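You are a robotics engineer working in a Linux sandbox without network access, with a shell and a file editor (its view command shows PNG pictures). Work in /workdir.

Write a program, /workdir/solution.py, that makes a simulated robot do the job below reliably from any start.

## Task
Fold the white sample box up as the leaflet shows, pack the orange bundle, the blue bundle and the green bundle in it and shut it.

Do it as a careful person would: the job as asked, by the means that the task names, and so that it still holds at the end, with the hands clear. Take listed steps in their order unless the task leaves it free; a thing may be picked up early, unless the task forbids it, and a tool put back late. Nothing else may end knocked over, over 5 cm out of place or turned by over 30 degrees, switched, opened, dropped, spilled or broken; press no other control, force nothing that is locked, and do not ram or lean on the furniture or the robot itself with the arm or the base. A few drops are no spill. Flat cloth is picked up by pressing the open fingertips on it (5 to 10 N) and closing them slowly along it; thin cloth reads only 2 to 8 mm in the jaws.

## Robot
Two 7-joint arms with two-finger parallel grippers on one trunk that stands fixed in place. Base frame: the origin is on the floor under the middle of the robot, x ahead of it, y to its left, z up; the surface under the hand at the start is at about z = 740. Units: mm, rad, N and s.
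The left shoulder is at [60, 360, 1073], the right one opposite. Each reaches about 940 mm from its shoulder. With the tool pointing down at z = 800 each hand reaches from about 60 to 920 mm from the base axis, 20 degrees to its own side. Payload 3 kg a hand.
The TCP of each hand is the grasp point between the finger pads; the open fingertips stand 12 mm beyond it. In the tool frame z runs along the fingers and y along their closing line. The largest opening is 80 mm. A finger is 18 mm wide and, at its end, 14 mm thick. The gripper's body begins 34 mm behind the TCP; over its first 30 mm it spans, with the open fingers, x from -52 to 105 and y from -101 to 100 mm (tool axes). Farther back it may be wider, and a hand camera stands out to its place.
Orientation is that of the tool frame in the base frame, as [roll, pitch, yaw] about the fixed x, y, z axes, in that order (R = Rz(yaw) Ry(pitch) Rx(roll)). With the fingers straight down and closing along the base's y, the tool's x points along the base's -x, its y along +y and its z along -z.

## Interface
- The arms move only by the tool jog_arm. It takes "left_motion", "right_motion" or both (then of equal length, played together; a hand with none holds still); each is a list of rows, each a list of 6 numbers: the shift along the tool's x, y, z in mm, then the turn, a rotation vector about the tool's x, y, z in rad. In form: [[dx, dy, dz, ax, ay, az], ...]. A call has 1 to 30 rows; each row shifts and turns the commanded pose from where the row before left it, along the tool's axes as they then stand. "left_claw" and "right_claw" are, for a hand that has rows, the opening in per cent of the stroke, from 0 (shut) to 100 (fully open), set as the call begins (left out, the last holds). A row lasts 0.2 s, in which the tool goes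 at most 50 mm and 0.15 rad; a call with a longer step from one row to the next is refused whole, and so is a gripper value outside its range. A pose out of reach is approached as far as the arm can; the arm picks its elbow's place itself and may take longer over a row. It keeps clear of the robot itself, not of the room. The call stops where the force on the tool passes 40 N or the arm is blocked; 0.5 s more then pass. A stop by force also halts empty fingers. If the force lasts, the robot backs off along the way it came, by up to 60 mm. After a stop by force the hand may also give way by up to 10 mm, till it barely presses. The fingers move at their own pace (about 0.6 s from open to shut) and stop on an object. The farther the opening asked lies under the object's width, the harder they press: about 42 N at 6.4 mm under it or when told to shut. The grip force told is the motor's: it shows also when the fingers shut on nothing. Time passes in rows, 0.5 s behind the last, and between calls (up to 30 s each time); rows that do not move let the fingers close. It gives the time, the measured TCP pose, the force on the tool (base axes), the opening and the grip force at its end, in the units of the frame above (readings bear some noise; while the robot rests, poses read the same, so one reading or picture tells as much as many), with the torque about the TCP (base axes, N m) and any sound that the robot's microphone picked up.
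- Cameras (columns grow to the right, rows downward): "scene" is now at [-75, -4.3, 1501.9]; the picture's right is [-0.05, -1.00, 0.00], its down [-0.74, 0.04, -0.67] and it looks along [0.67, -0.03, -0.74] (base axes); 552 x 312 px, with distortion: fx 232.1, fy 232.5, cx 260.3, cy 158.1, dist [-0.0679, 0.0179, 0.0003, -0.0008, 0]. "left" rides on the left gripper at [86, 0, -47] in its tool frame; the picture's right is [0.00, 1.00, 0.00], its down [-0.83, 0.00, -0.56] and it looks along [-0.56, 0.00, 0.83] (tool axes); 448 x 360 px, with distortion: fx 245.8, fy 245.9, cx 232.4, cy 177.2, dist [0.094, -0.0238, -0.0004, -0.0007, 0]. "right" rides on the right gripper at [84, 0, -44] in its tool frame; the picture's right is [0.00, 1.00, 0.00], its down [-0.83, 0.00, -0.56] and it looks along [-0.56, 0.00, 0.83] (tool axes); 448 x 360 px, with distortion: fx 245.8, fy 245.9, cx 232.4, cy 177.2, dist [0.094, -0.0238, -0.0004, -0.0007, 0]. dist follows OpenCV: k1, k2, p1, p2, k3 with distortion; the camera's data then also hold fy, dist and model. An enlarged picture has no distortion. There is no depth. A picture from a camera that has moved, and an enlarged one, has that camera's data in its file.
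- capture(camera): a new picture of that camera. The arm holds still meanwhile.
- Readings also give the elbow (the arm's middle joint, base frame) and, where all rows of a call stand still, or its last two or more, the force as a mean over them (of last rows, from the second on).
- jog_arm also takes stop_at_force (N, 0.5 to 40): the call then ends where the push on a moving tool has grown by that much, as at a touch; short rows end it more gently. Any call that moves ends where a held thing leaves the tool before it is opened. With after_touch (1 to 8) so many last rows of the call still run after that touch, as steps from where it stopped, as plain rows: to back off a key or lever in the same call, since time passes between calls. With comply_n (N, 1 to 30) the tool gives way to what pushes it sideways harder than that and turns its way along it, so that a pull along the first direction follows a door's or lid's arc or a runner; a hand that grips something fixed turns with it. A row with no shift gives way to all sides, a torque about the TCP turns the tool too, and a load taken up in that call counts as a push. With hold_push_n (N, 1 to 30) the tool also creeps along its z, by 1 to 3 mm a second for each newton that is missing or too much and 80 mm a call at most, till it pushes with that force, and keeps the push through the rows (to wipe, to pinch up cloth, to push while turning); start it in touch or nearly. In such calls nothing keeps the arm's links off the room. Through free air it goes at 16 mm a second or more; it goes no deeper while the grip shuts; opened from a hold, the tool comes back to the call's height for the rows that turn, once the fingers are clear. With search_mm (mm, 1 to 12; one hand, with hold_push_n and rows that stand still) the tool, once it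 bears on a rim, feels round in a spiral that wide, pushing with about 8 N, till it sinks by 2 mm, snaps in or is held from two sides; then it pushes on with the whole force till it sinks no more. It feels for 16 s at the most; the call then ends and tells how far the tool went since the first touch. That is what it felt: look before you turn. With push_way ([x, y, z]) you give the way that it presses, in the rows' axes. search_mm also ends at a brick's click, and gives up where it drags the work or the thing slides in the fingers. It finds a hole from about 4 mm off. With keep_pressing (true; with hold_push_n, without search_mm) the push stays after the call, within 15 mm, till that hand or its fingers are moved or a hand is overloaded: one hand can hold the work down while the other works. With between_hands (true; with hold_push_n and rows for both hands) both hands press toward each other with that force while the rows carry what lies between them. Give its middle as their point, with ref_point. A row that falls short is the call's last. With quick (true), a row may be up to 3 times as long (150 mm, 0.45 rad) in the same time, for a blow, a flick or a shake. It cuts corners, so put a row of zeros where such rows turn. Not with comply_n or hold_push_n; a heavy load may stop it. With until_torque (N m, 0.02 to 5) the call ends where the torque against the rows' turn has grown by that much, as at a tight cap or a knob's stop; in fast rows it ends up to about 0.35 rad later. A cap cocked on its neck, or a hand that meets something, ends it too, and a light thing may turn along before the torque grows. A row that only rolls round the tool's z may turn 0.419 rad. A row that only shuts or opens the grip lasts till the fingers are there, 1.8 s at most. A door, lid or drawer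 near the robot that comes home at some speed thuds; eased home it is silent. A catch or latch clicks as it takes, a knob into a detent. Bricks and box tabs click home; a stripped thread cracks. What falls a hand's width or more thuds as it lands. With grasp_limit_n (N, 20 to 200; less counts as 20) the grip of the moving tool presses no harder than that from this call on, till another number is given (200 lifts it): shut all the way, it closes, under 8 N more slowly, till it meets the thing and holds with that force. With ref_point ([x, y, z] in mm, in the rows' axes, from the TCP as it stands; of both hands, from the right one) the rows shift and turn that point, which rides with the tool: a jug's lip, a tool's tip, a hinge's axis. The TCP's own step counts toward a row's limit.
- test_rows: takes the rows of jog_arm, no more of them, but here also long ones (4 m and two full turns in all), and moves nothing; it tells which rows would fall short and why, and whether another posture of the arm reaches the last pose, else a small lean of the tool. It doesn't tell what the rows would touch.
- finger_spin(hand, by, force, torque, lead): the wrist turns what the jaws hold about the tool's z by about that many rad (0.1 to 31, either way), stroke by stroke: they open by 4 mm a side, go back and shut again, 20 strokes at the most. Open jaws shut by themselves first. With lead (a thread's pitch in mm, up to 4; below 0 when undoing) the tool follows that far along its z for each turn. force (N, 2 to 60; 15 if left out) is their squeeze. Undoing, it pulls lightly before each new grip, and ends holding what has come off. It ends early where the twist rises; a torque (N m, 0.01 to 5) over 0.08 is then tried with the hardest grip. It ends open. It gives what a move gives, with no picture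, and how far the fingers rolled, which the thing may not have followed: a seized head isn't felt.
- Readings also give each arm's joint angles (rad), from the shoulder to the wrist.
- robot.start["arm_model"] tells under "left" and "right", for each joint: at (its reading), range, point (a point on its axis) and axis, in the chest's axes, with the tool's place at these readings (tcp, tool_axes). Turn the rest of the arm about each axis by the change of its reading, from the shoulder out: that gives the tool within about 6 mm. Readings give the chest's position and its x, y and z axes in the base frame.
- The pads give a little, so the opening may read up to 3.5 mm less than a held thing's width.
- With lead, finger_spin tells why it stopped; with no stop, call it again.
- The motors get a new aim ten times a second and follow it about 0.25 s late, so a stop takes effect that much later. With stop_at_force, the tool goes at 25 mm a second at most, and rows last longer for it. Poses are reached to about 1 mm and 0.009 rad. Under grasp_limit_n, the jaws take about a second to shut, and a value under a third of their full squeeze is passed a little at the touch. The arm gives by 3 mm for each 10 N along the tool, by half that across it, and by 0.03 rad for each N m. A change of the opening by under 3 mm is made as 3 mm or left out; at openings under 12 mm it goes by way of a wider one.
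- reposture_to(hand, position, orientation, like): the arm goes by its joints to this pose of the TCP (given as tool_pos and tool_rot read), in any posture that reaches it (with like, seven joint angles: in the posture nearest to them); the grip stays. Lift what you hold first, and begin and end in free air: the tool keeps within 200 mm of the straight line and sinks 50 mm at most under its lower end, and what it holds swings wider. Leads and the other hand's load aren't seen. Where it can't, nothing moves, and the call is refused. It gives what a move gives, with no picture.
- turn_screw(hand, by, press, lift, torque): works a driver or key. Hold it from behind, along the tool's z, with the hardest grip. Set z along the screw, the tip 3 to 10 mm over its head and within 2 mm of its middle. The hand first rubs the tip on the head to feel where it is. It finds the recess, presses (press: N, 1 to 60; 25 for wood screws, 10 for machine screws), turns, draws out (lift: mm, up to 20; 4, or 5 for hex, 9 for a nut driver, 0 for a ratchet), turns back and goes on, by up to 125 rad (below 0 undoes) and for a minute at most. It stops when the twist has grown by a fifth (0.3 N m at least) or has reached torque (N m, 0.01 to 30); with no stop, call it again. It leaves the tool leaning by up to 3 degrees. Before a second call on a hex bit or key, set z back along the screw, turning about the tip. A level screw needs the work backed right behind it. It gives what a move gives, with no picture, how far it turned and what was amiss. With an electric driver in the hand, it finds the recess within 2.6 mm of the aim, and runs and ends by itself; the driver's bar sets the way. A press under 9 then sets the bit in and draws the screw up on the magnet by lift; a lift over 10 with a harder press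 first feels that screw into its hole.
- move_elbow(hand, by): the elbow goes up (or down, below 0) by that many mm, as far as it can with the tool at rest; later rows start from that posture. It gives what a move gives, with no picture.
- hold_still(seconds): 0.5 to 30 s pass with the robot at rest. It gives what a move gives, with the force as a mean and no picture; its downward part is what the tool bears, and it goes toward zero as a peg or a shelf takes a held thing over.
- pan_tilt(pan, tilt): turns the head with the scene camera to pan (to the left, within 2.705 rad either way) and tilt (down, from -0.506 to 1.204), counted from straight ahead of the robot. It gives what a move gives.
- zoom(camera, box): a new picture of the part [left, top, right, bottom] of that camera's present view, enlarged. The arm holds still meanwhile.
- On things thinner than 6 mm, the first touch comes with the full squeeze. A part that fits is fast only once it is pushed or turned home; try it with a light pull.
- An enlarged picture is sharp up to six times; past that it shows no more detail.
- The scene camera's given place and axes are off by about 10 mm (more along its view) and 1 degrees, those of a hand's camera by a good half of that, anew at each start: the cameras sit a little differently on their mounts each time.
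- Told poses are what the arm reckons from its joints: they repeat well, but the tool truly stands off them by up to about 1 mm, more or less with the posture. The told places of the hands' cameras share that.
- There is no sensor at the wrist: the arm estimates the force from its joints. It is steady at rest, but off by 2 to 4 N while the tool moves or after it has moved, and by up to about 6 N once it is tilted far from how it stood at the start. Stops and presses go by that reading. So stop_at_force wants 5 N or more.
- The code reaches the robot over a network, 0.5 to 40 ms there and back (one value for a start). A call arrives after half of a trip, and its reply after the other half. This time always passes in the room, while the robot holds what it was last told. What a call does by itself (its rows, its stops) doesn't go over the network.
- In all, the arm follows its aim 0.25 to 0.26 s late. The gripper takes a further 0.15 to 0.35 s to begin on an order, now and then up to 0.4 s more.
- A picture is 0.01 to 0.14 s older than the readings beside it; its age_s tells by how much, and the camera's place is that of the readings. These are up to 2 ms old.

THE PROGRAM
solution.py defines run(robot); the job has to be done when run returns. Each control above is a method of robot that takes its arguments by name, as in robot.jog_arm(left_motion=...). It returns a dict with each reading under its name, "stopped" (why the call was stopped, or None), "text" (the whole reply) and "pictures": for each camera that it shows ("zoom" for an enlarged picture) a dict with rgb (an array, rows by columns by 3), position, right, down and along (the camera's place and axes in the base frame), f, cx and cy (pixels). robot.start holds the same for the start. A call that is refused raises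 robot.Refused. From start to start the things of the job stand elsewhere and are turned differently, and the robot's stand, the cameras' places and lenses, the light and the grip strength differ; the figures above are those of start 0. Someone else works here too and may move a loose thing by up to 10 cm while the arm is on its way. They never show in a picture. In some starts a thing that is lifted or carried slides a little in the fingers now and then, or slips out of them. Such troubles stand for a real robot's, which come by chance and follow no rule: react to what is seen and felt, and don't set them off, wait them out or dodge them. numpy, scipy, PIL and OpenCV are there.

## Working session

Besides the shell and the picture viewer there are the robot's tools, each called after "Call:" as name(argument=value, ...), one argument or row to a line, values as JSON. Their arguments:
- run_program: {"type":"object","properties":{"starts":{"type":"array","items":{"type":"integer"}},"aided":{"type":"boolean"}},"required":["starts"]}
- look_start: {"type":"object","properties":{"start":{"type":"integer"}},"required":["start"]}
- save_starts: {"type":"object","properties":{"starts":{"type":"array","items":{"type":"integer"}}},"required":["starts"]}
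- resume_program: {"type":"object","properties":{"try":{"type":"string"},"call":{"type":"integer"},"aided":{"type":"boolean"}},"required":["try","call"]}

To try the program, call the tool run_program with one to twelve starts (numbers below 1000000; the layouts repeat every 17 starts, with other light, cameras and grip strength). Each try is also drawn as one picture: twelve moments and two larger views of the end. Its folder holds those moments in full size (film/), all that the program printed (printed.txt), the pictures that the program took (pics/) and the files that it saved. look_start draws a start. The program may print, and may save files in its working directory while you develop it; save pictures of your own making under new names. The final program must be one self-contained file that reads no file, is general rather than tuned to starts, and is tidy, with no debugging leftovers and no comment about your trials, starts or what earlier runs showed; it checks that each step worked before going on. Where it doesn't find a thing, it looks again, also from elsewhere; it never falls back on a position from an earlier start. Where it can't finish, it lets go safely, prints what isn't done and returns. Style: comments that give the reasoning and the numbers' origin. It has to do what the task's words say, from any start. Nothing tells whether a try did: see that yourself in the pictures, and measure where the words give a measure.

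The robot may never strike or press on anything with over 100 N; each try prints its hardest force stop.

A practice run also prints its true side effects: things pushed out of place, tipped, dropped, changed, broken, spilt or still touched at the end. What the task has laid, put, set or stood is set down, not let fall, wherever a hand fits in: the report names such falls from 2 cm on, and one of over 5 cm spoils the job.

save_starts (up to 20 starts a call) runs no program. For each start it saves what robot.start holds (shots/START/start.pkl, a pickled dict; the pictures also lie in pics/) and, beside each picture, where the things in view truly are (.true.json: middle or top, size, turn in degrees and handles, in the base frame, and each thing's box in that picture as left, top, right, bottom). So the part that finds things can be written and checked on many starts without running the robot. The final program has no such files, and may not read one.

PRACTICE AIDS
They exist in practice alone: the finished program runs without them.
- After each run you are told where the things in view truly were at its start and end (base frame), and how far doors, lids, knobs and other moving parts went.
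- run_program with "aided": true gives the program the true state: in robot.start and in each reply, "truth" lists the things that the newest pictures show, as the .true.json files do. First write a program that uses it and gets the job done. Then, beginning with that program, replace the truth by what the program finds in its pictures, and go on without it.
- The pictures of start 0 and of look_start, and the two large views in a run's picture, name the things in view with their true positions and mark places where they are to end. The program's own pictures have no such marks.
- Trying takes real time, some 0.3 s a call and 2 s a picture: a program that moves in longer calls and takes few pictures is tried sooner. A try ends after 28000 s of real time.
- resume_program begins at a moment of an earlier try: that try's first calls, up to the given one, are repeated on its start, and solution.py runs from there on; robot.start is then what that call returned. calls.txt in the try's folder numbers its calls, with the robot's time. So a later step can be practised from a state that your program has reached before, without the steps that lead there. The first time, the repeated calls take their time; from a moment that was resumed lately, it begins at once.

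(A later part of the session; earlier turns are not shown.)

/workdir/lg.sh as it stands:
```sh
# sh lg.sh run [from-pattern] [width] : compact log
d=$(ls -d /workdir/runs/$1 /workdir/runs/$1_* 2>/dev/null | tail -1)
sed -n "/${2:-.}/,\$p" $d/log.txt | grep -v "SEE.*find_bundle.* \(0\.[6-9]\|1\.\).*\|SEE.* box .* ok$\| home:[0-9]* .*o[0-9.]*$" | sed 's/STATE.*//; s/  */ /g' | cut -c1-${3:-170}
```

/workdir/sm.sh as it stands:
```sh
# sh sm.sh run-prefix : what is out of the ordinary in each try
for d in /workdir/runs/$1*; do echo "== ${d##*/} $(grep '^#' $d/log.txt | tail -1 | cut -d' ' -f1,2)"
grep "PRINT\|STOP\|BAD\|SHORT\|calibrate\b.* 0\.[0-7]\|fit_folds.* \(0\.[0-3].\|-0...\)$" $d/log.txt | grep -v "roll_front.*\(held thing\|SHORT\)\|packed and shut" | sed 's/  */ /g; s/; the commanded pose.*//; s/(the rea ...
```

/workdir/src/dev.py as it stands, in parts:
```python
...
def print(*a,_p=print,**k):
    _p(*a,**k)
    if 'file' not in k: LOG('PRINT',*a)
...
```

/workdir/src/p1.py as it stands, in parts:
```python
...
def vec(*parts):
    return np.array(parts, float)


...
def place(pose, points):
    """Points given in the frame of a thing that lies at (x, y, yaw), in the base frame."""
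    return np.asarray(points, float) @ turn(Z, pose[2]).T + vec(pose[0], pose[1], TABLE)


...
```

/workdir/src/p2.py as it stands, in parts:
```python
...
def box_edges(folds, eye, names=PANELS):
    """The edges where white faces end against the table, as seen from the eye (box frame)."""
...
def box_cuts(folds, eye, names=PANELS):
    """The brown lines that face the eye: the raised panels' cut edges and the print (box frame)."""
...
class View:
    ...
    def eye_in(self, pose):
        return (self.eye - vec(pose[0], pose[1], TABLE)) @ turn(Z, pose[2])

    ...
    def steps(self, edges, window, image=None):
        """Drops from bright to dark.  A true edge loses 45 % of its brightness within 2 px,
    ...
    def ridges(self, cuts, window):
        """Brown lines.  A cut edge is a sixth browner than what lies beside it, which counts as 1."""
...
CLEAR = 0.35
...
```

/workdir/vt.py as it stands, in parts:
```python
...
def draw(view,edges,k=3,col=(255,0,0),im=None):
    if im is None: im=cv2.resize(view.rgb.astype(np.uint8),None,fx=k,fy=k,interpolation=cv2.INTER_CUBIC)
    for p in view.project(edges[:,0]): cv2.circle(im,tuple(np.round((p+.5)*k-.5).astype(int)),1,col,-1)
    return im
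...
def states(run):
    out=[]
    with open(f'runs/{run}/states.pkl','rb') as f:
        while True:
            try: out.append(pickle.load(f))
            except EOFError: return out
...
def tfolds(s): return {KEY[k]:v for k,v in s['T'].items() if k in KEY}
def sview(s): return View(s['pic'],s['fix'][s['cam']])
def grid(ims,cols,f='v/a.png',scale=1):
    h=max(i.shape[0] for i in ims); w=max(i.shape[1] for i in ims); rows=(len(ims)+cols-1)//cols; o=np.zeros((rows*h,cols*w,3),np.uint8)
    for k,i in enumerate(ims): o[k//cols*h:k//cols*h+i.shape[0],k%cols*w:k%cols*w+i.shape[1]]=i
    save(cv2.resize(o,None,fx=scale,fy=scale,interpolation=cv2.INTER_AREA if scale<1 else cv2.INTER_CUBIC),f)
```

Call:
run_program(
  starts=[18,3,21,6,7,8],
  aided=true,
)

```text
start 18: the program ran to its end; ended at 753 s after 485 calls; force stops 0; side effects: none; picture: runs/050_start18/film.png
truly, at the start (base frame, mm): white sample box middle [582.0, -143.0, 741.0], turned -95.0 degrees; orange bundle middle [574.0, 111.0, 748.0], turned 1.0 degrees; white sample box inside top [584.0, -143.0, 743.0], turned -95.0 degrees; blue bundle middle [593.0, -362.0, 748.0], turned -171.0 degrees; green bundle middle [601.0, 189.0, 748.0], turned 3.0 degrees; white sample box left side middle [595.0, 10.0, 741.0], turned to 0.0 degrees (shut 90.0, open 0.0); white sample box left front ear middle [508.0, 17.0, 741.0], turned to -0.0 degrees (shut 90.0, open 0.0); white sample box left back ear middle [682.0, 2.0, 741.0], turned to 0.0 degrees (shut 90.0, open 0.0); black thumb nut middle [600.0, 308.0, 747.0], turned -90.0 degrees; black thumb nut middle [670.0, 308.0, 747.0], turned -90.0 degrees; wire staple middle [595.0, -455.0, 757.0], turned -90.0 degrees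; wire staple middle [550.0, -455.0, 757.0], turned -90.0 degrees; wire staple middle [640.0, -455.0, 757.0], turned -90.0 degrees; black thumb nut middle [740.0, 308.0, 747.0], turned -90.0 degrees; white sample box right side middle [569.0, -296.0, 741.0], turned to 0.0 degrees (shut 90.0, open 0.0); white sample box left lid wing middle [768.0, -17.0, 741.0], turned to 0.0 degrees (shut 90.0, open 0.0)
truly, at the end (base frame, mm): white sample box middle [532.0, -39.0, 741.0], turned -91.0 degrees; orange bundle middle [538.0, -40.0, 751.0], turned -91.0 degrees; white sample box inside top [534.0, -39.0, 743.0], turned -91.0 degrees; blue bundle middle [536.0, -39.0, 767.0], turned -91.0 degrees; green bundle middle [535.0, -40.0, 783.0], turned -91.0 degrees; wire staple middle [550.0, -455.0, 757.0], turned -90.0 degrees; scrap tray middle [490.0, 410.0, 752.0], turned -90.0 degrees; wire staple middle [595.0, -455.0, 757.0], turned -90.0 degrees; wire staple middle [640.0, -455.0, 757.0], turned -90.0 degrees; black thumb nut middle [600.0, 308.0, 747.0], turned -90.0 degrees; clamp bar middle [670.0, 365.0, 744.0], turned 0.0 degrees; long squeegee middle [663.0, 540.0, 768.0], turned -90.0 degrees; black thumb nut middle [670.0, 308.0, 747.0], turned -90.0 degrees; notched rail middle [520.0, -655.0, 753.0], turned -90.0 degrees; white sample box right lid wing middle [534.0, -159.0, 776.0], turned to 95.6 degrees (shut 90.0, open 0.0); white sample box right side middle [530.0, -166.0, 768.0], turned to 90.1 degrees (shut 90.0, open 0.0)
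truly, parts that move: white sample box left side turns from 90 (shut) to 0 (open) degrees: 0 at the start, 0 to 154.1 on the way, 90.4 at the end; white sample box left front ear turns from 90 (shut) to 0 (open) degrees: -0 at the start, -56.5 to 147.9 on the way, 89.6 at the end; white sample box left back ear turns from 90 (shut) to 0 (open) degrees: 0 at the start, -56.4 to 148.5 on the way, 89.5 at the end; white sample box right side turns from 90 (shut) to 0 (open) degrees: 0 at the start, 0 to 156.5 on the way, 90.1 at the end; white sample box left lid wing turns from 90 (shut) to 0 (open) degrees: 0 at the start, 0 to 161.5 on the way, 95.6 at the end; white sample box right front ear turns from 90 (shut) to 0 (open) degrees: -0 at the start, -64.3 to 144.7 on the way, 89.6 at the end; white sample box right back ear turns from 90 (shut) to 0 (open) degrees: 0 at the start, -64.3 to 151.3 on the way, 89.5 at the end; white sample box lid turns from 90 (shut) to 0 (open) degrees: -0 at the start, -0 to 91.8 on the way, 91.8 at the end
While trying to pack the orange bundle: stopped in row 1 (left hand): the force on the tool changed by as much as was asked; the commanded pose now lies on the row's line, as far along as the tool got
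While trying to pack the orange bundle: stopped in row 1 (left hand): the force on the tool changed by as much as was asked; the commanded pose now lies on the row's line, as far along as the tool got
While trying to pack the blue bundle: stopped in row 1 (right hand): the force on the tool changed by as much as was asked; the commanded pose now lies on the row's line, as far along as the tool got
The box is folded, packed and shut.

start 3: the program ran to its end; ended at 750 s after 482 calls; force stops 1, the hardest at 53 N; side effects: none; picture: runs/050_start3/film.png
truly, at the start (base frame, mm): white sample box middle [587.0, -117.0, 741.0], turned -90.0 degrees; orange bundle middle [646.0, 127.0, 748.0], turned 2.0 degrees; white sample box inside top [589.0, -117.0, 743.0], turned -90.0 degrees; blue bundle middle [599.0, -349.0, 748.0], turned -161.0 degrees; green bundle middle [756.0, 216.0, 748.0], turned 0.0 degrees; white sample box right side middle [587.0, -270.0, 741.0], turned to 0.0 degrees (shut 90.0, open 0.0); white sample box right back ear middle [675.0, -270.0, 741.0], turned to 0.0 degrees (shut 90.0, open 0.0); white sample box right front ear middle [500.0, -270.0, 741.0], turned to -0.0 degrees (shut 90.0, open 0.0); wire staple middle [600.0, -455.0, 757.0], turned -90.0 degrees; wire staple middle [645.0, -455.0, 757.0], turned -90.0 degrees; wire staple middle [690.0, -455.0, 757.0], turned -90.0 degrees; white sample box right lid wing middle [762.0, -258.0, 741.0], turned to 0.0 degrees (shut 90.0, open 0.0); white sample box back wall middle [675.0, -117.0, 741.0], turned to -0.0 degrees (shut 90.0, open 0.0); white sample box front wall middle [499.0, -117.0, 741.0], turned to -0.0 degrees (shut 90.0, open 0.0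); white sample box wall top middle [469.0, -117.0, 741.0], turned to -0.0 degrees (shut 90.0, open 0.0); white sample box inner wall middle [440.0, -117.0, 741.0], turned to -0.0 degrees (shut 90.0, open 0.0)
truly, at the end (base frame, mm): white sample box middle [533.0, -38.0, 741.0], turned -90.0 degrees; white sample box inside top [535.0, -38.0, 743.0], turned -90.0 degrees; scrap tray middle [540.0, 410.0, 752.0], turned -90.0 degrees; wire staple middle [600.0, -455.0, 757.0], turned -90.0 degrees; wire staple middle [645.0, -455.0, 757.0], turned -90.0 degrees; wire staple middle [690.0, -455.0, 757.0], turned -90.0 degrees; black thumb nut middle [650.0, 308.0, 747.0], turned -90.0 degrees; clamp bar middle [720.0, 365.0, 744.0], turned 0.0 degrees; white sample box right side middle [533.0, -165.0, 768.0], turned to 90.2 degrees (shut 90.0, open 0.0); white sample box right lid wing middle [537.0, -158.0, 776.0], turned to 95.8 degrees (shut 90.0, open 0.0); notched rail middle [570.0, -655.0, 753.0], turned -90.0 degrees; long squeegee middle [713.0, 540.0, 768.0], turned -90.0 degrees; black thumb nut middle [720.0, 308.0, 747.0], turned -90.0 degrees; new rubber middle [534.0, 675.0, 744.0], turned -90.0 degrees; black thumb nut middle [790.0, 308.0, 747.0], turned -90.0 degrees; white sample box left side middle [533.0, 88.0, 768.0], turned to 90.2 degrees (shut 90.0, open 0.0)
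truly, parts that move: white sample box right side turns from 90 (shut) to 0 (open) degrees: 0 at the start, 0 to 155.8 on the way, 90.2 at the end; white sample box right back ear turns from 90 (shut) to 0 (open) degrees: 0 at the start, -61.8 to 146.8 on the way, 89.5 at the end; white sample box right front ear turns from 90 (shut) to 0 (open) degrees: -0 at the start, -61.9 to 147.3 on the way, 89.6 at the end; white sample box right lid wing turns from 90 (shut) to 0 (open) degrees: 0 at the start, 0 to 163.8 on the way, 95.8 at the end; white sample box back wall turns from 90 (shut) to 0 (open) degrees: -0 at the start, -0.2 to 90.5 on the way, 87.6 at the end; white sample box front wall turns from 90 (shut) to 0 (open) degrees: -0 at the start, -0.1 to 90.7 on the way, 89.5 at the end; white sample box wall top turns from 90 (shut) to 0 (open) degrees: -0 at the start, -0 to 98.6 on the way, 80.2 at the end; white sample box inner wall turns from 90 (shut) to 0 (open) degrees: -0 at the start, -0 to 112 on the way, 98.9 at the end
While trying to pack the blue bundle: stopped in row 2 (right hand): the force on the tool changed by as much as was asked; the commanded pose now lies on the row's line, as far along as the tool got
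While trying to pack the blue bundle: stopped in row 10 (right hand): the force on the tool passed its limit at 53 N (the readings are from after the stop); the commanded pose is now the measured one
Stopped: the box is not to be seen. Not done: shut the lid.

start 21: the program ran to its end; ended at 699 s after 440 calls; force stops 1, the hardest at 48 N; side effects: none; picture: runs/050_start21/film.png
truly, at the start (base frame, mm): white sample box middle [563.0, -58.0, 741.0], turned -84.0 degrees; orange bundle middle [602.0, 170.0, 748.0], turned 177.0 degrees; white sample box inside top [565.0, -58.0, 743.0], turned -84.0 degrees; blue bundle middle [670.0, -310.0, 748.0], turned 167.0 degrees; green bundle middle [691.0, 268.0, 748.0], turned 175.0 degrees; black thumb nut middle [600.0, 358.0, 747.0], turned -90.0 degrees; wire staple middle [640.0, -405.0, 757.0], turned -90.0 degrees; white sample box right back ear middle [667.0, -200.0, 741.0], turned to 0.0 degrees (shut 90.0, open 0.0); wire staple middle [595.0, -405.0, 757.0], turned -90.0 degrees; white sample box right side middle [580.0, -210.0, 741.0], turned to 0.0 degrees (shut 90.0, open 0.0); wire staple middle [550.0, -405.0, 757.0], turned -90.0 degrees; black thumb nut middle [670.0, 358.0, 747.0], turned -90.0 degrees; white sample box right lid wing middle [752.0, -179.0, 741.0], turned to 0.0 degrees (shut 90.0, open 0.0); white sample box right front ear middle [493.0, -220.0, 741.0], turned to -0.0 degrees (shut 90.0, open 0.0); clamp bar middle [670.0, 415.0, 744.0], turned 0.0 degrees; white sample box left side middle [546.0, 94.0, 741.0], turned to 0.0 degrees (shut 90.0, open 0.0)
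truly, at the end (base frame, mm): white sample box middle [529.0, -56.0, 741.0], turned -88.0 degrees; orange bundle middle [538.0, -55.0, 751.0], turned 91.0 degrees; white sample box inside top [530.0, -56.0, 743.0], turned -88.0 degrees; blue bundle middle [531.0, -56.0, 767.0], turned -89.0 degrees; green bundle middle [540.0, -56.0, 783.0], turned 91.0 degrees; wire staple middle [550.0, -405.0, 757.0], turned -90.0 degrees; wire staple middle [595.0, -405.0, 757.0], turned -90.0 degrees; scrap tray middle [490.0, 460.0, 752.0], turned -90.0 degrees; black thumb nut middle [600.0, 358.0, 747.0], turned -90.0 degrees; wire staple middle [640.0, -405.0, 757.0], turned -90.0 degrees; clamp bar middle [670.0, 415.0, 744.0], turned 0.0 degrees; black thumb nut middle [670.0, 358.0, 747.0], turned -90.0 degrees; notched rail middle [520.0, -605.0, 753.0], turned -90.0 degrees; white sample box right lid wing middle [536.0, -176.0, 776.0], turned to 97.0 degrees (shut 90.0, open 0.0); white sample box right side middle [532.0, -182.0, 768.0], turned to 90.7 degrees (shut 90.0, open 0.0); long squeegee middle [663.0, 590.0, 768.0], turned -90.0 degrees
truly, parts that move: white sample box right back ear turns from 90 (shut) to 0 (open) degrees: 0 at the start, -60.6 to 149.3 on the way, 89.5 at the end; white sample box right side turns from 90 (shut) to 0 (open) degrees: 0 at the start, 0 to 155.4 on the way, 90.7 at the end; white sample box right lid wing turns from 90 (shut) to 0 (open) degrees: 0 at the start, 0 to 165.1 on the way, 97 at the end; white sample box right front ear turns from 90 (shut) to 0 (open) degrees: -0 at the start, -60.7 to 146.1 on the way, 89.6 at the end; white sample box left side turns from 90 (shut) to 0 (open) degrees: 0 at the start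, 0 to 156.2 on the way, 90.4 at the end; white sample box left lid wing turns from 90 (shut) to 0 (open) degrees: 0 at the start, 0 to 161.9 on the way, 95.4 at the end; white sample box lid turns from 90 (shut) to 0 (open) degrees: -0 at the start, -0 to 91.9 on the way, 91.9 at the end; white sample box left back ear turns from 90 (shut) to 0 (open) degrees: 0 at the start, -63.3 to 148 on the way, 89.5 at the end
While trying to pack the blue bundle: stopped in row 2 (right hand): the force on the tool changed by as much as was asked; the commanded pose now lies on the row's line, as far along as the tool got
While trying to pack the blue bundle: stopped in row 13 (left hand): the force on the tool passed its limit at 48 N (the readings are from after the stop); the commanded pose is now the measured one
While trying to shut the lid: the box has been moved
The box is folded, packed and shut.

start 6: the program ran to its end; ended at 675 s after 422 calls; force stops 0; side effects: none; picture: runs/050_start6/film.png
truly, at the start (base frame, mm): white sample box middle [573.0, -61.0, 741.0], turned -100.0 degrees; orange bundle middle [696.0, 187.0, 748.0], turned -5.0 degrees; white sample box inside top [574.0, -62.0, 743.0], turned -100.0 degrees; blue bundle middle [650.0, -309.0, 748.0], turned 6.0 degrees; green bundle middle [617.0, 281.0, 748.0], turned -10.0 degrees; white sample box left front ear middle [513.0, 105.0, 741.0], turned to -0.0 degrees (shut 90.0, open 0.0); white sample box left side middle [599.0, 90.0, 741.0], turned to 0.0 degrees (shut 90.0, open 0.0); white sample box left back ear middle [685.0, 74.0, 741.0], turned to 0.0 degrees (shut 90.0, open 0.0); black thumb nut middle [600.0, 358.0, 747.0], turned -90.0 degrees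; black thumb nut middle [670.0, 358.0, 747.0], turned -90.0 degrees; white sample box right side middle [546.0, -212.0, 741.0], turned to 0.0 degrees (shut 90.0, open 0.0); white sample box front wall middle [486.0, -46.0, 741.0], turned to -0.0 degrees (shut 90.0, open 0.0); white sample box right back ear middle [632.0, -227.0, 741.0], turned to 0.0 degrees (shut 90.0, open 0.0); white sample box wall top middle [456.0, -41.0, 741.0], turned to -0.0 degrees (shut 90.0, open 0.0); wire staple middle [595.0, -405.0, 757.0], turned -90.0 degrees; wire staple middle [550.0, -405.0, 757.0], turned -90.0 degrees
truly, at the end (base frame, mm): orange bundle middle [532.0, -51.0, 751.0], turned -90.0 degrees; wire staple middle [550.0, -405.0, 757.0], turned -90.0 degrees; wire staple middle [595.0, -405.0, 757.0], turned -90.0 degrees; scrap tray middle [490.0, 460.0, 752.0], turned -90.0 degrees; wire staple middle [640.0, -405.0, 757.0], turned -90.0 degrees; black thumb nut middle [600.0, 358.0, 747.0], turned -90.0 degrees; clamp bar middle [670.0, 415.0, 744.0], turned 0.0 degrees; black thumb nut middle [670.0, 358.0, 747.0], turned -90.0 degrees; notched rail middle [520.0, -605.0, 753.0], turned -90.0 degrees; white sample box right lid wing middle [533.0, -171.0, 776.0], turned to 93.9 degrees (shut 90.0, open 0.0); white sample box right side middle [529.0, -176.0, 768.0], turned to 90.9 degrees (shut 90.0, open 0.0); long squeegee middle [663.0, 590.0, 768.0], turned -90.0 degrees; black thumb nut middle [740.0, 358.0, 747.0], turned -90.0 degrees; new rubber middle [484.0, 725.0, 744.0], turned -90.0 degrees; white sample box left side middle [529.0, 76.0, 768.0], turned to 91.0 degrees (shut 90.0, open 0.0); white sample box left lid wing middle [533.0, 71.0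, 776.0], turned to 93.7 degrees (shut 90.0, open 0.0)
truly, parts that move: white sample box left front ear turns from 90 (shut) to 0 (open) degrees: -0 at the start, -59.1 to 145.5 on the way, 89.6 at the end; white sample box left side turns from 90 (shut) to 0 (open) degrees: 0 at the start, 0 to 154.9 on the way, 91 at the end; white sample box left back ear turns from 90 (shut) to 0 (open) degrees: 0 at the start, -59 to 149 on the way, 89.5 at the end; white sample box right side turns from 90 (shut) to 0 (open) degrees: 0 at the start, 0 to 155.3 on the way, 90.9 at the end; white sample box front wall turns from 90 (shut) to 0 (open) degrees: -0 at the start, -0 to 90.8 on the way, 89.5 at the end; white sample box right back ear turns from 90 (shut) to 0 (open) degrees: 0 at the start, -60.3 to 150 on the way, 89.5 at the end; white sample box wall top turns from 90 (shut) to 0 (open) degrees: -0 at the start, -0 to 98.5 on the way, 81.3 at the end; white sample box right front ear turns from 90 (shut) to 0 (open) degrees: -0 at the start, -60.3 to 147 on the way, 89.6 at the end
While trying to fold the tuck: the box has been moved
The box is folded, packed and shut.

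start 7: the program ran to its end; ended at 602 s after 371 calls; force stops 1, the hardest at 54 N; side effects: none; picture: runs/050_start7/film.png
truly, at the start (base frame, mm): white sample box middle [555.0, -131.0, 741.0], turned -82.0 degrees; orange bundle middle [649.0, 108.0, 748.0], turned -4.0 degrees; white sample box inside top [556.0, -131.0, 743.0], turned -82.0 degrees; blue bundle middle [706.0, -346.0, 748.0], turned -6.0 degrees; green bundle middle [559.0, 197.0, 748.0], turned -5.0 degrees; black thumb nut middle [600.0, 308.0, 747.0], turned -90.0 degrees; black thumb nut middle [670.0, 308.0, 747.0], turned -90.0 degrees; white sample box right side middle [577.0, -282.0, 741.0], turned to 0.0 degrees (shut 90.0, open 0.0); white sample box right back ear middle [663.0, -270.0, 741.0], turned to 0.0 degrees (shut 90.0, open 0.0); clamp bar middle [670.0, 365.0, 744.0], turned 0.0 degrees; wire staple middle [595.0, -455.0, 757.0], turned -90.0 degrees; wire staple middle [640.0, -455.0, 757.0], turned -90.0 degrees; wire staple middle [550.0, -455.0, 757.0], turned -90.0 degrees; white sample box left back ear middle [619.0, 33.0, 741.0], turned to 0.0 degrees (shut 90.0, open 0.0); black thumb nut middle [740.0, 308.0, 747.0], turned -90.0 degrees; white sample box right front ear middle [490.0, -295.0, 741.0], turned to -0.0 degrees (shut 90.0, open 0.0)
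truly, at the end (base frame, mm): white sample box middle [529.0, -48.0, 742.0], turned -92.0 degrees; orange bundle middle [527.0, 111.0, 748.0], turned 0.0 degrees; white sample box inside top [531.0, -49.0, 743.0], turned -92.0 degrees; blue bundle middle [706.0, -346.0, 748.0], turned -6.0 degrees; green bundle middle [559.0, 197.0, 748.0], turned -5.0 degrees; wire staple middle [550.0, -455.0, 757.0], turned -90.0 degrees; scrap tray middle [490.0, 410.0, 752.0], turned -90.0 degrees; wire staple middle [595.0, -455.0, 757.0], turned -90.0 degrees; wire staple middle [640.0, -455.0, 757.0], turned -90.0 degrees; black thumb nut middle [600.0, 308.0, 747.0], turned -90.0 degrees; clamp bar middle [670.0, 365.0, 744.0], turned 0.0 degrees; long squeegee middle [663.0, 540.0, 768.0], turned -90.0 degrees; black thumb nut middle [670.0, 308.0, 747.0], turned -90.0 degrees; white sample box right side middle [525.0, -175.0, 768.0], turned to 90.8 degrees (shut 90.0, open 0.0); notched rail middle [520.0, -655.0, 753.0], turned -90.0 degrees; new rubber middle [484.0, 675.0, 744.0], turned -90.0 degrees
truly, parts that move: white sample box right side turns from 90 (shut) to 0 (open) degrees: 0 at the start, 0 to 156.1 on the way, 90.8 at the end; white sample box right back ear turns from 90 (shut) to 0 (open) degrees: 0 at the start, -63 to 148 on the way, 85.9 at the end; white sample box left back ear turns from 90 (shut) to 0 (open) degrees: 0 at the start, -59.3 to 148.7 on the way, 85.8 at the end; white sample box right front ear turns from 90 (shut) to 0 (open) degrees: -0 at the start, -63 to 146.6 on the way, 89.6 at the end; white sample box left lid wing turns from 90 (shut) to 0 (open) degrees: 0 at the start, 0 to 163 on the way, 97 at the end; white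 sample box lid turns from 90 (shut) to 0 (open) degrees: -0 at the start, -0 to 1.1 on the way, 0 at the end; white sample box lid flap turns from 90 (shut) to 0 (open) degrees: -0 at the start, -0 to 96.4 on the way, 52.4 at the end; white sample box back wall turns from 90 (shut) to 0 (open) degrees: -0 at the start, -1.6 to 1.4 on the way, -0 at the end
While trying to fold the ears in: stopped in row 14 (left hand): the force on the tool passed its limit at 54 N (the readings are from after the stop); the commanded pose is now the measured one
Stopped: could not fold the tuck. Not done: fold the lid's wings and tuck; pack the bundles; shut the lid.

start 8: the program ran to its end; ended at 689 s after 427 calls; force stops 1, the hardest at 40 N; side effects: none; picture: runs/050_start8/film.png
truly, at the start (base frame, mm): white sample box middle [546.0, -51.0, 741.0], turned -97.0 degrees; orange bundle middle [668.0, 172.0, 748.0], turned -4.0 degrees; white sample box inside top [547.0, -52.0, 743.0], turned -97.0 degrees; blue bundle middle [583.0, -313.0, 748.0], turned -5.0 degrees; green bundle middle [594.0, 245.0, 748.0], turned -3.0 degrees; wire staple middle [595.0, -405.0, 757.0], turned -90.0 degrees; wire staple middle [550.0, -405.0, 757.0], turned -90.0 degrees; white sample box right back ear middle [613.0, -214.0, 741.0], turned to 0.0 degrees (shut 90.0, open 0.0); wire staple middle [640.0, -405.0, 757.0], turned -90.0 degrees; white sample box right side middle [526.0, -203.0, 741.0], turned to 0.0 degrees (shut 90.0, open 0.0); black thumb nut middle [600.0, 358.0, 747.0], turned -90.0 degrees; white sample box right lid wing middle [700.0, -214.0, 741.0], turned to 0.0 degrees (shut 90.0, open 0.0); white sample box left side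 middle [565.0, 101.0, 741.0], turned to 0.0 degrees (shut 90.0, open 0.0); black thumb nut middle [670.0, 358.0, 747.0], turned -90.0 degrees; white sample box right front ear middle [439.0, -192.0, 741.0], turned to -0.0 degrees (shut 90.0, open 0.0); white sample box left front ear middle [478.0, 112.0, 741.0], turned to -0.0 degrees (shut 90.0, open 0.0)
truly, at the end (base frame, mm): white sample box middle [534.0, -39.0, 741.0], turned -89.0 degrees; orange bundle middle [539.0, -39.0, 751.0], turned -89.0 degrees; white sample box inside top [535.0, -39.0, 743.0], turned -89.0 degrees; blue bundle middle [537.0, -40.0, 767.0], turned 91.0 degrees; green bundle middle [538.0, -40.0, 783.0], turned -89.0 degrees; wire staple middle [550.0, -405.0, 757.0], turned -90.0 degrees; wire staple middle [595.0, -405.0, 757.0], turned -90.0 degrees; scrap tray middle [490.0, 460.0, 752.0], turned -90.0 degrees; wire staple middle [640.0, -405.0, 757.0], turned -90.0 degrees; black thumb nut middle [600.0, 358.0, 747.0], turned -90.0 degrees; clamp bar middle [670.0, 415.0, 744.0], turned 0.0 degrees; notched rail middle [520.0, -605.0, 753.0], turned -90.0 degrees; black thumb nut middle [670.0, 358.0, 747.0], turned -90.0 degrees; long squeegee middle [663.0, 590.0, 768.0], turned -90.0 degrees; white sample box right lid wing middle [539.0, -159.0, 776.0], turned to 96.0 degrees (shut 90.0, open 0.0); white sample box right side middle [535.0, -166.0, 768.0], turned to 90.3 degrees (shut 90.0, open 0.0)
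truly, parts that move: white sample box right back ear turns from 90 (shut) to 0 (open) degrees: 0 at the start, -62.9 to 147.6 on the way, 89.5 at the end; white sample box right side turns from 90 (shut) to 0 (open) degrees: 0 at the start, 0 to 156.1 on the way, 90.3 at the end; white sample box right lid wing turns from 90 (shut) to 0 (open) degrees: 0 at the start, 0 to 162.8 on the way, 96 at the end; white sample box left side turns from 90 (shut) to 0 (open) degrees: 0 at the start, 0 to 154.6 on the way, 88.9 at the end; white sample box right front ear turns from 90 (shut) to 0 (open) degrees: -0 at the start, -63 to 147.4 on the way, 89.6 at the end; white sample box left front ear turns from 90 (shut) to 0 (open) degrees: -0 at the start, -58 to 148.4 on the way, 89.6 at the end; white sample box left lid wing turns from 90 (shut) to 0 (open) degrees: 0 at the start, 0 to 163.1 on the way, 95.9 at the end; white sample box left back ear turns from 90 (shut) to 0 (open) degrees: 0 at the start, -58 to 147.4 on the way, 89.4 at the end
While trying to pack the blue bundle: stopped in row 2 (right hand): the force on the tool passed its limit at 40 N (the readings are from after the stop); the commanded pose is now the measured one
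The box is folded, packed and shut.
```

```bash
cd /workdir; sh sm.sh 050 150 16 | grep -v "PRINT While.*stopped"; sh lg.sh 050_start18 "STAGE pack" 165 | sed '/STAGE shut/q' | head -60
```

```text
== 050_start18 #484 t753
#357 t568 pick:963 l F[0 1 0] d[0.9 1.4 2.3] o51.1 STOP stopped in row 1 (left hand): the force on the tool changed by as much as was asked
#371 t583 pick:963 l F[1 1 1] d[ 0.2 -0.2 2.5] o51.1 STOP stopped in row 1 (left hand): the force on the tool changed by as much as was asked
#403 t621 pick:963 r F[2 0 1] d[ 0. 0.5 11.2] o50.6 bl=(517,-367,748,180,0) STOP stopped in row 1 (right hand): the force on the tool changed by as mu
== 050_start21 #439 t699
 SEE confirm_box box [528.2 -56.3 -0.2] 0.52 err [-2.3 0.2 -0.2] BAD
 SEE look_at_box box [537.2 -56.3 -0.9] 0.52 err [6.7 0.2 0.1] BAD
 SEE look_at_box box [537.2 -56.5 -0.9] 0.51 err [ 6.7 -0. 0.1] BAD
 SEE look_at_box box [537.2 -56.4 -0.9] 0.50 err [6.7 0.1 0.1] BAD
#356 t563 set_down:969 r F[ 0 -1 2] d[ 1.4 -0.1 -0.4] o43.5 bl=(542,-57,767,-91,0) STOP stopped in row 2 (right hand): the force on the tool changed b
 SEE look_at_box box [537.1 -56.5 -0.9] 0.50 err [ 6.6 -0. 0.1] BAD
 SEE look_at_box box [537.2 -56.6 -0.9] 0.49 err [ 6.7 -0.1 0.1] BAD
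#369 t576 pick:962 l F[1 0 2] d[-1.5 -2.1 5.4] o52.5 bl=(541,-57,767,-91,0) STOP stopped in row 13 (left hand): the force on the tool passed its limit
 SEE look_at_box box [537.2 -56.4 -0.9] 0.50 err [6.7 0.1 0.1] BAD
 SEE look_at_box box [537.2 -56.5 -0.9] 0.50 err [ 6.7 -0. 0.1] BAD
 SEE look_at_box box [537.2 -56.6 -0.9] 0.48 err [ 6.7 -0.1 0.1] BAD
 SEE look_at_box box [537.3 -56.6 -0.9] 0.48 err [ 6.8 -0.1 0.1] BAD
PRINT While trying to shut the lid: the box has been moved
== 050_start3 #482 t750
 SEE calibrated:772 calibrate [ 587.6 -117.1 0.1] 0.88
 SEE measure:827 fit_folds TK 48.0(48.6) 0.29
#388 t605 set_down:969 r F[0 1 2] d[ 0.1 -0.4 0.4] o43.6 bl=(534,-109,767,-92,0) STOP stopped in row 2 (right hand): the force on the tool changed by 
#401 t619 pick:962 r F[-1 1 2] d[-1.1 0.2 6. ] o50.6 STOP stopped in row 10 (right hand): the force on the tool passed its limit at 53 N 
 SEE look_at_box box [523.6 -38.5 -0.1] 0.42 err [-9.9 0. -0.1] BAD
 SEE look_at_box box [507.6 -38.4 0.1] 0.39 err [-25.9 0.1 0.1] BAD
 SEE look_at_box box [507.5 -38.4 0.1] 0.37 err [-26. 0.1 0.1] BAD
 SEE look_at_box box [494.7 -58.2 180. ] 0.15 err [-38.8 -19.7 180. ] BAD
PRINT Stopped: the box is not to be seen. Not done: shut the lid.
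== 050_start6 #421 t675
 SEE confirm_box box [530. -53.2 -0.7] 0.53 err [-2.5 1.3 0.3] BAD
 SEE look_at_box box [525.5 -51.3 -1.6] 0.60 err [-5. 1.2 0.4] BAD
PRINT While trying to fold the tuck: the box has been moved
 SEE look_at_box box [528.6 -52. -1.6] 0.62 err [-2.9 1.5 0.4] BAD
 SEE confirm_box box [530.1 -52.4 -1.8] 0.53 err [-2.4 1.1 0.2] BAD
 SEE measure:827 fit_folds TK 0.0(49.7) 0.04
== 050_start7 #371 t602
#102 t152 turn_ears:1101 l F[1 1 4] d[-3.7 0.6 17.8] o39.5 box=(529,-106,1,0) LF=-21.1 LID=1.1 BW=-1.6 LS=78.6 FW=0.7 STOP stopped in row 14 (left han
 SEE measure:827 fit_folds LS 78.0(79.2) LF 77.0(-23.3) 0.38
 SEE confirm_box box [528.2 -48.8 -0.5] 0.59 err [-2.3 1.7 -0.5] BAD
 SEE look_at_box box [527.2 -48.2 -0.9] 0.60 err [-2.3 1.3 0.1] BAD
 SEE measure:827 fit_folds TK 56.0(0.0) 0.02
 SEE confirm_box box [527.8 -48.4 -1. ] 0.58 err [-2.7 1.1 -0. ] BAD
 SEE look_at_box box [527.2 -47.5 -1.9] 0.63 err [-2.3 2. 0.1] BAD
 SEE confirm_box box [527.9 -47.8 -1.9] 0.61 err [-2.6 1.7 0.1] BAD
PRINT Stopped: could not fold the tuck. Not done: fold the lid's wings and tuck; pack the bundles; shut the lid.
== 050_start8 #426 t689
#344 t558 pick:965 r F[-2 0 1] d[-0.1 1.6 -0.4] o43.7 bl=(583,-312,748,-5,0) STOP stopped in row 2 (right hand): the force on the tool passed its limi
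STAGE pack call 349 
#356 t567 pick:962 l F[2 0 2] d[ 1.1 0.8 -1.4] o51.1
#357 t568 pick:963 l F[0 1 0] d[0.9 1.4 2.3] o51.1 STOP stopped in row 1 (left hand): the force on the tool changed by as much as was asked; the commanded pose now l
PRINT While trying to pack the orange bundle: stopped in row 1 (left hand): the force on the tool changed by as much as was asked; the commanded pose now lies on the
#358 t570 let_go:619 l F[0 1 2] d[ 0.1 -0.1 0.4] o66.9
#359 t571 let_go:620 l F[0 0 1] d[-0.5 0.5 -1. ] o66.9
#360 t572 let_go:621 l F[0 1 1] d[ 0.3 -1.2 0.7] o66.9
#370 t581 pick:962 l F[0 0 2] d[-0.1 0.1 -0.5] o51.1
#371 t583 pick:963 l F[1 1 1] d[ 0.2 -0.2 2.5] o51.1 STOP stopped in row 1 (left hand): the force on the tool changed by as much as was asked; the commanded pose now
PRINT While trying to pack the orange bundle: stopped in row 1 (left hand): the force on the tool changed by as much as was asked; the commanded pose now lies on the
#372 t585 let_go:619 l F[1 0 1] d[0.1 0.9 0. ] o66.9
#373 t586 let_go:620 l F[0 0 1] d[-0.5 -0.3 -0.1] o66.9
#374 t588 let_go:621 l F[0 2 0] d[ 0.4 -0.5 0. ] o66.9
#385 t597 pick:962 l F[0 0 2] d[ 1. -0. -1.7] o51.1
#386 t598 pick:963 l F[ 0 -1 8] d[ 2.2 -0.5 1.5] o51.1 box=(533,-92,-2,0) LS=90.5
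#387 t600 pick:965 l F[1 0 7] d[ 1.9 -0.5 1.6] o43.7 or=(574,110,748,1,0)
#388 t604 pack_one:1276 l F[2 0 0] d[ 1.4 -0.3 -2.5] o43.7 box=(532,-92,-2,0) or=(537,-91,816,-92,1)
#390 t605 pack_one:1284 l F[1 2 0] d[ 2.3 0.1 -2.5] o43.7 or=(538,-92,816,-92,1)
#391 t608 set_down:969 l F[0 0 4] d[ 2.4 0.5 -1.8] o43.7 or=(538,-92,751,-92,1)
#392 t610 set_down:970 l F[0 0 6] d[ 2.5 0.4 -1.7] o53.6 or=(538,-92,751,-92,0)
#393 t611 set_down:971 l F[-1 -1 2] d[-0.1 -0.3 -0.3] o53.6
#402 t619 pick:962 r F[0 1 1] d[-0.1 0.7 -1. ] o50.6 bl=(520,-367,748,180,0)
#403 t621 pick:963 r F[2 0 1] d[ 0. 0.5 11.2] o50.6 bl=(517,-367,748,180,0) STOP stopped in row 1 (right hand): the force on the tool changed by as much as was asked
PRINT While trying to pack the blue bundle: stopped in row 1 (right hand): the force on the tool changed by as much as was asked; the commanded pose now lies on the 
#404 t623 let_go:619 r F[ 2 0 -1] d[0. 0. 0.] o66.7
#405 t624 let_go:620 r F[ 0 0 -2] d[-0.6 0.3 -0.6] o66.7
#406 t625 let_go:621 r F[0 1 0] d[-0.2 0.5 0.3] o66.7
 SEE bundle_near:835 find_bundle blue [ 575.7 -358.7 179.6] 0.37
#415 t634 pick:962 r F[-1 1 0] d[-0.1 -0. -1.3] o50.6
#416 t635 pick:963 r F[-1 2 0] d[ 0.4 -0.4 -0.5] o50.6
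#417 t637 pick:965 r F[-1 2 0] d[ 0.4 -0.4 -0.5] o43.7 bl=(517,-368,748,180,0)
#418 t640 pack_one:1276 r F[-1 0 -1] d[ 1.8 -0.7 -1.2] o43.7 bl=(537,-93,819,-92,0)
#419 t640 zoom:726 zoom bl=(537,-94,819,-92,0)
#420 t641 pack_one:1284 r F[-1 0 -2] d[ 1.7 -0.9 -1.7] o43.7 bl=(537,-93,819,-92,0)
#421 t644 set_down:969 r F[-2 2 0] d[ 1.1 -0.3 -0.6] o43.7 bl=(536,-92,767,-92,0)
#422 t646 set_down:970 r F[-1 1 1] d[ 1.1 -0.4 -1.6] o53.6
#423 t647 set_down:971 r F[ 0 2 -1] d[0.2 0. 0.4] o53.6
#431 t654 pick:962 l F[-1 0 1] d[-0.4 -1. -1. ] o50.6
#432 t656 pick:963 l F[1 0 1] d[ 0.1 -0.3 -1.2] o50.6
#433 t658 pick:965 l F[-1 1 6] d[ 0.1 -0.7 -1.1] o43.7 gr=(601,188,748,3,0)
#434 t661 pack_one:1276 l F[1 0 0] d[-0.2 0.2 -1.7] o43.7 gr=(536,-93,819,-92,0)
#436 t662 pack_one:1284 l F[ 1 0 -1] d[-0.5 -1.2 -0.9] o43.7 gr=(535,-94,820,-92,0)
#437 t664 set_down:969 l F[0 0 1] d[-0.4 -0.2 -0.6] o43.7 gr=(535,-93,783,-92,0)
#438 t666 set_down:970 l F[0 0 2] d[-0.4 -0.2 -0.6] o53.6
#439 t668 set_down:971 l F[ 0 0 -1] d[ 0. -0.1 -0.1] o53.6
STAGE shut call 442 
```

```bash
cd /workdir && cat > /tmp/a.py <<'E'
exec(open('vt.py').read())
def show(s,F=None,p=None,k=1):
    v=sview(s); F=F or tfolds(s); p=vec(*s['T']['box'][:3])+[.5,-.5,0] if p is None else p; im=s['pic']['rgb'].copy()
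    im=cv2.resize(im,None,fx=k,fy=k,interpolation=cv2.INTER_CUBIC)
    e,c=box_edges(F,v.eye_in(p)),box_cuts(F,v.eye_in(p))
    for E,h,col in ((e,v.steps(place(p,e),1)[2],(0,255,0)),(c,v.ridges(place(p,c),1)[2],(0,120,255))):
        draw(v,place(p,E[h>CLEAR]),k,col,im); draw(v,place(p,E[h<=CLEAR]),k,(255,0,0),im)
    return im
ims=[]
for r,c in (('050_start21',350),('050_start3',470),('050_start7',330),('050_start6',300)):
    s=[q for q in states(r) if 'look_at_box' in q['where'] and q['call']>=c][0]; print(r,s['call'],s['T']['box'],s['box'],{k:s['T'][k] for k in('BW','LID','TK','LW','RW')},s['folds'].get('tuck'))
    ims.append(show(s,k=2)[30:560,150:960])
grid(ims,2)
E
python3 /tmp/a.py
```

```text
050_start21 362 (530, -56, -1, 0) [537.24 -56.43  -0.9 ] {'BW': 0.0, 'LID': 0.2, 'TK': 51.4, 'LW': 96.4, 'RW': 98.3} 74
050_start3 470 (533, -38, 0, 0) [535.16 -39.27  -1.69] {'BW': 87.6, 'LID': 92.0, 'TK': 87.7, 'LW': 96.0, 'RW': 95.8} 50
050_start7 342 (529, -49, -2, 0) [527.65 -48.24  -0.9 ] {'BW': 0.0, 'LID': 0.0, 'TK': 48.0, 'LW': 97.0, 'RW': 98.6} 47
050_start6 301 (531, -53, -2, 0) [529.67 -52.32  -1.83] {'BW': 0.0, 'LID': 0.0, 'TK': 1.0, 'LW': 97.1, 'RW': 97.5} 47
```

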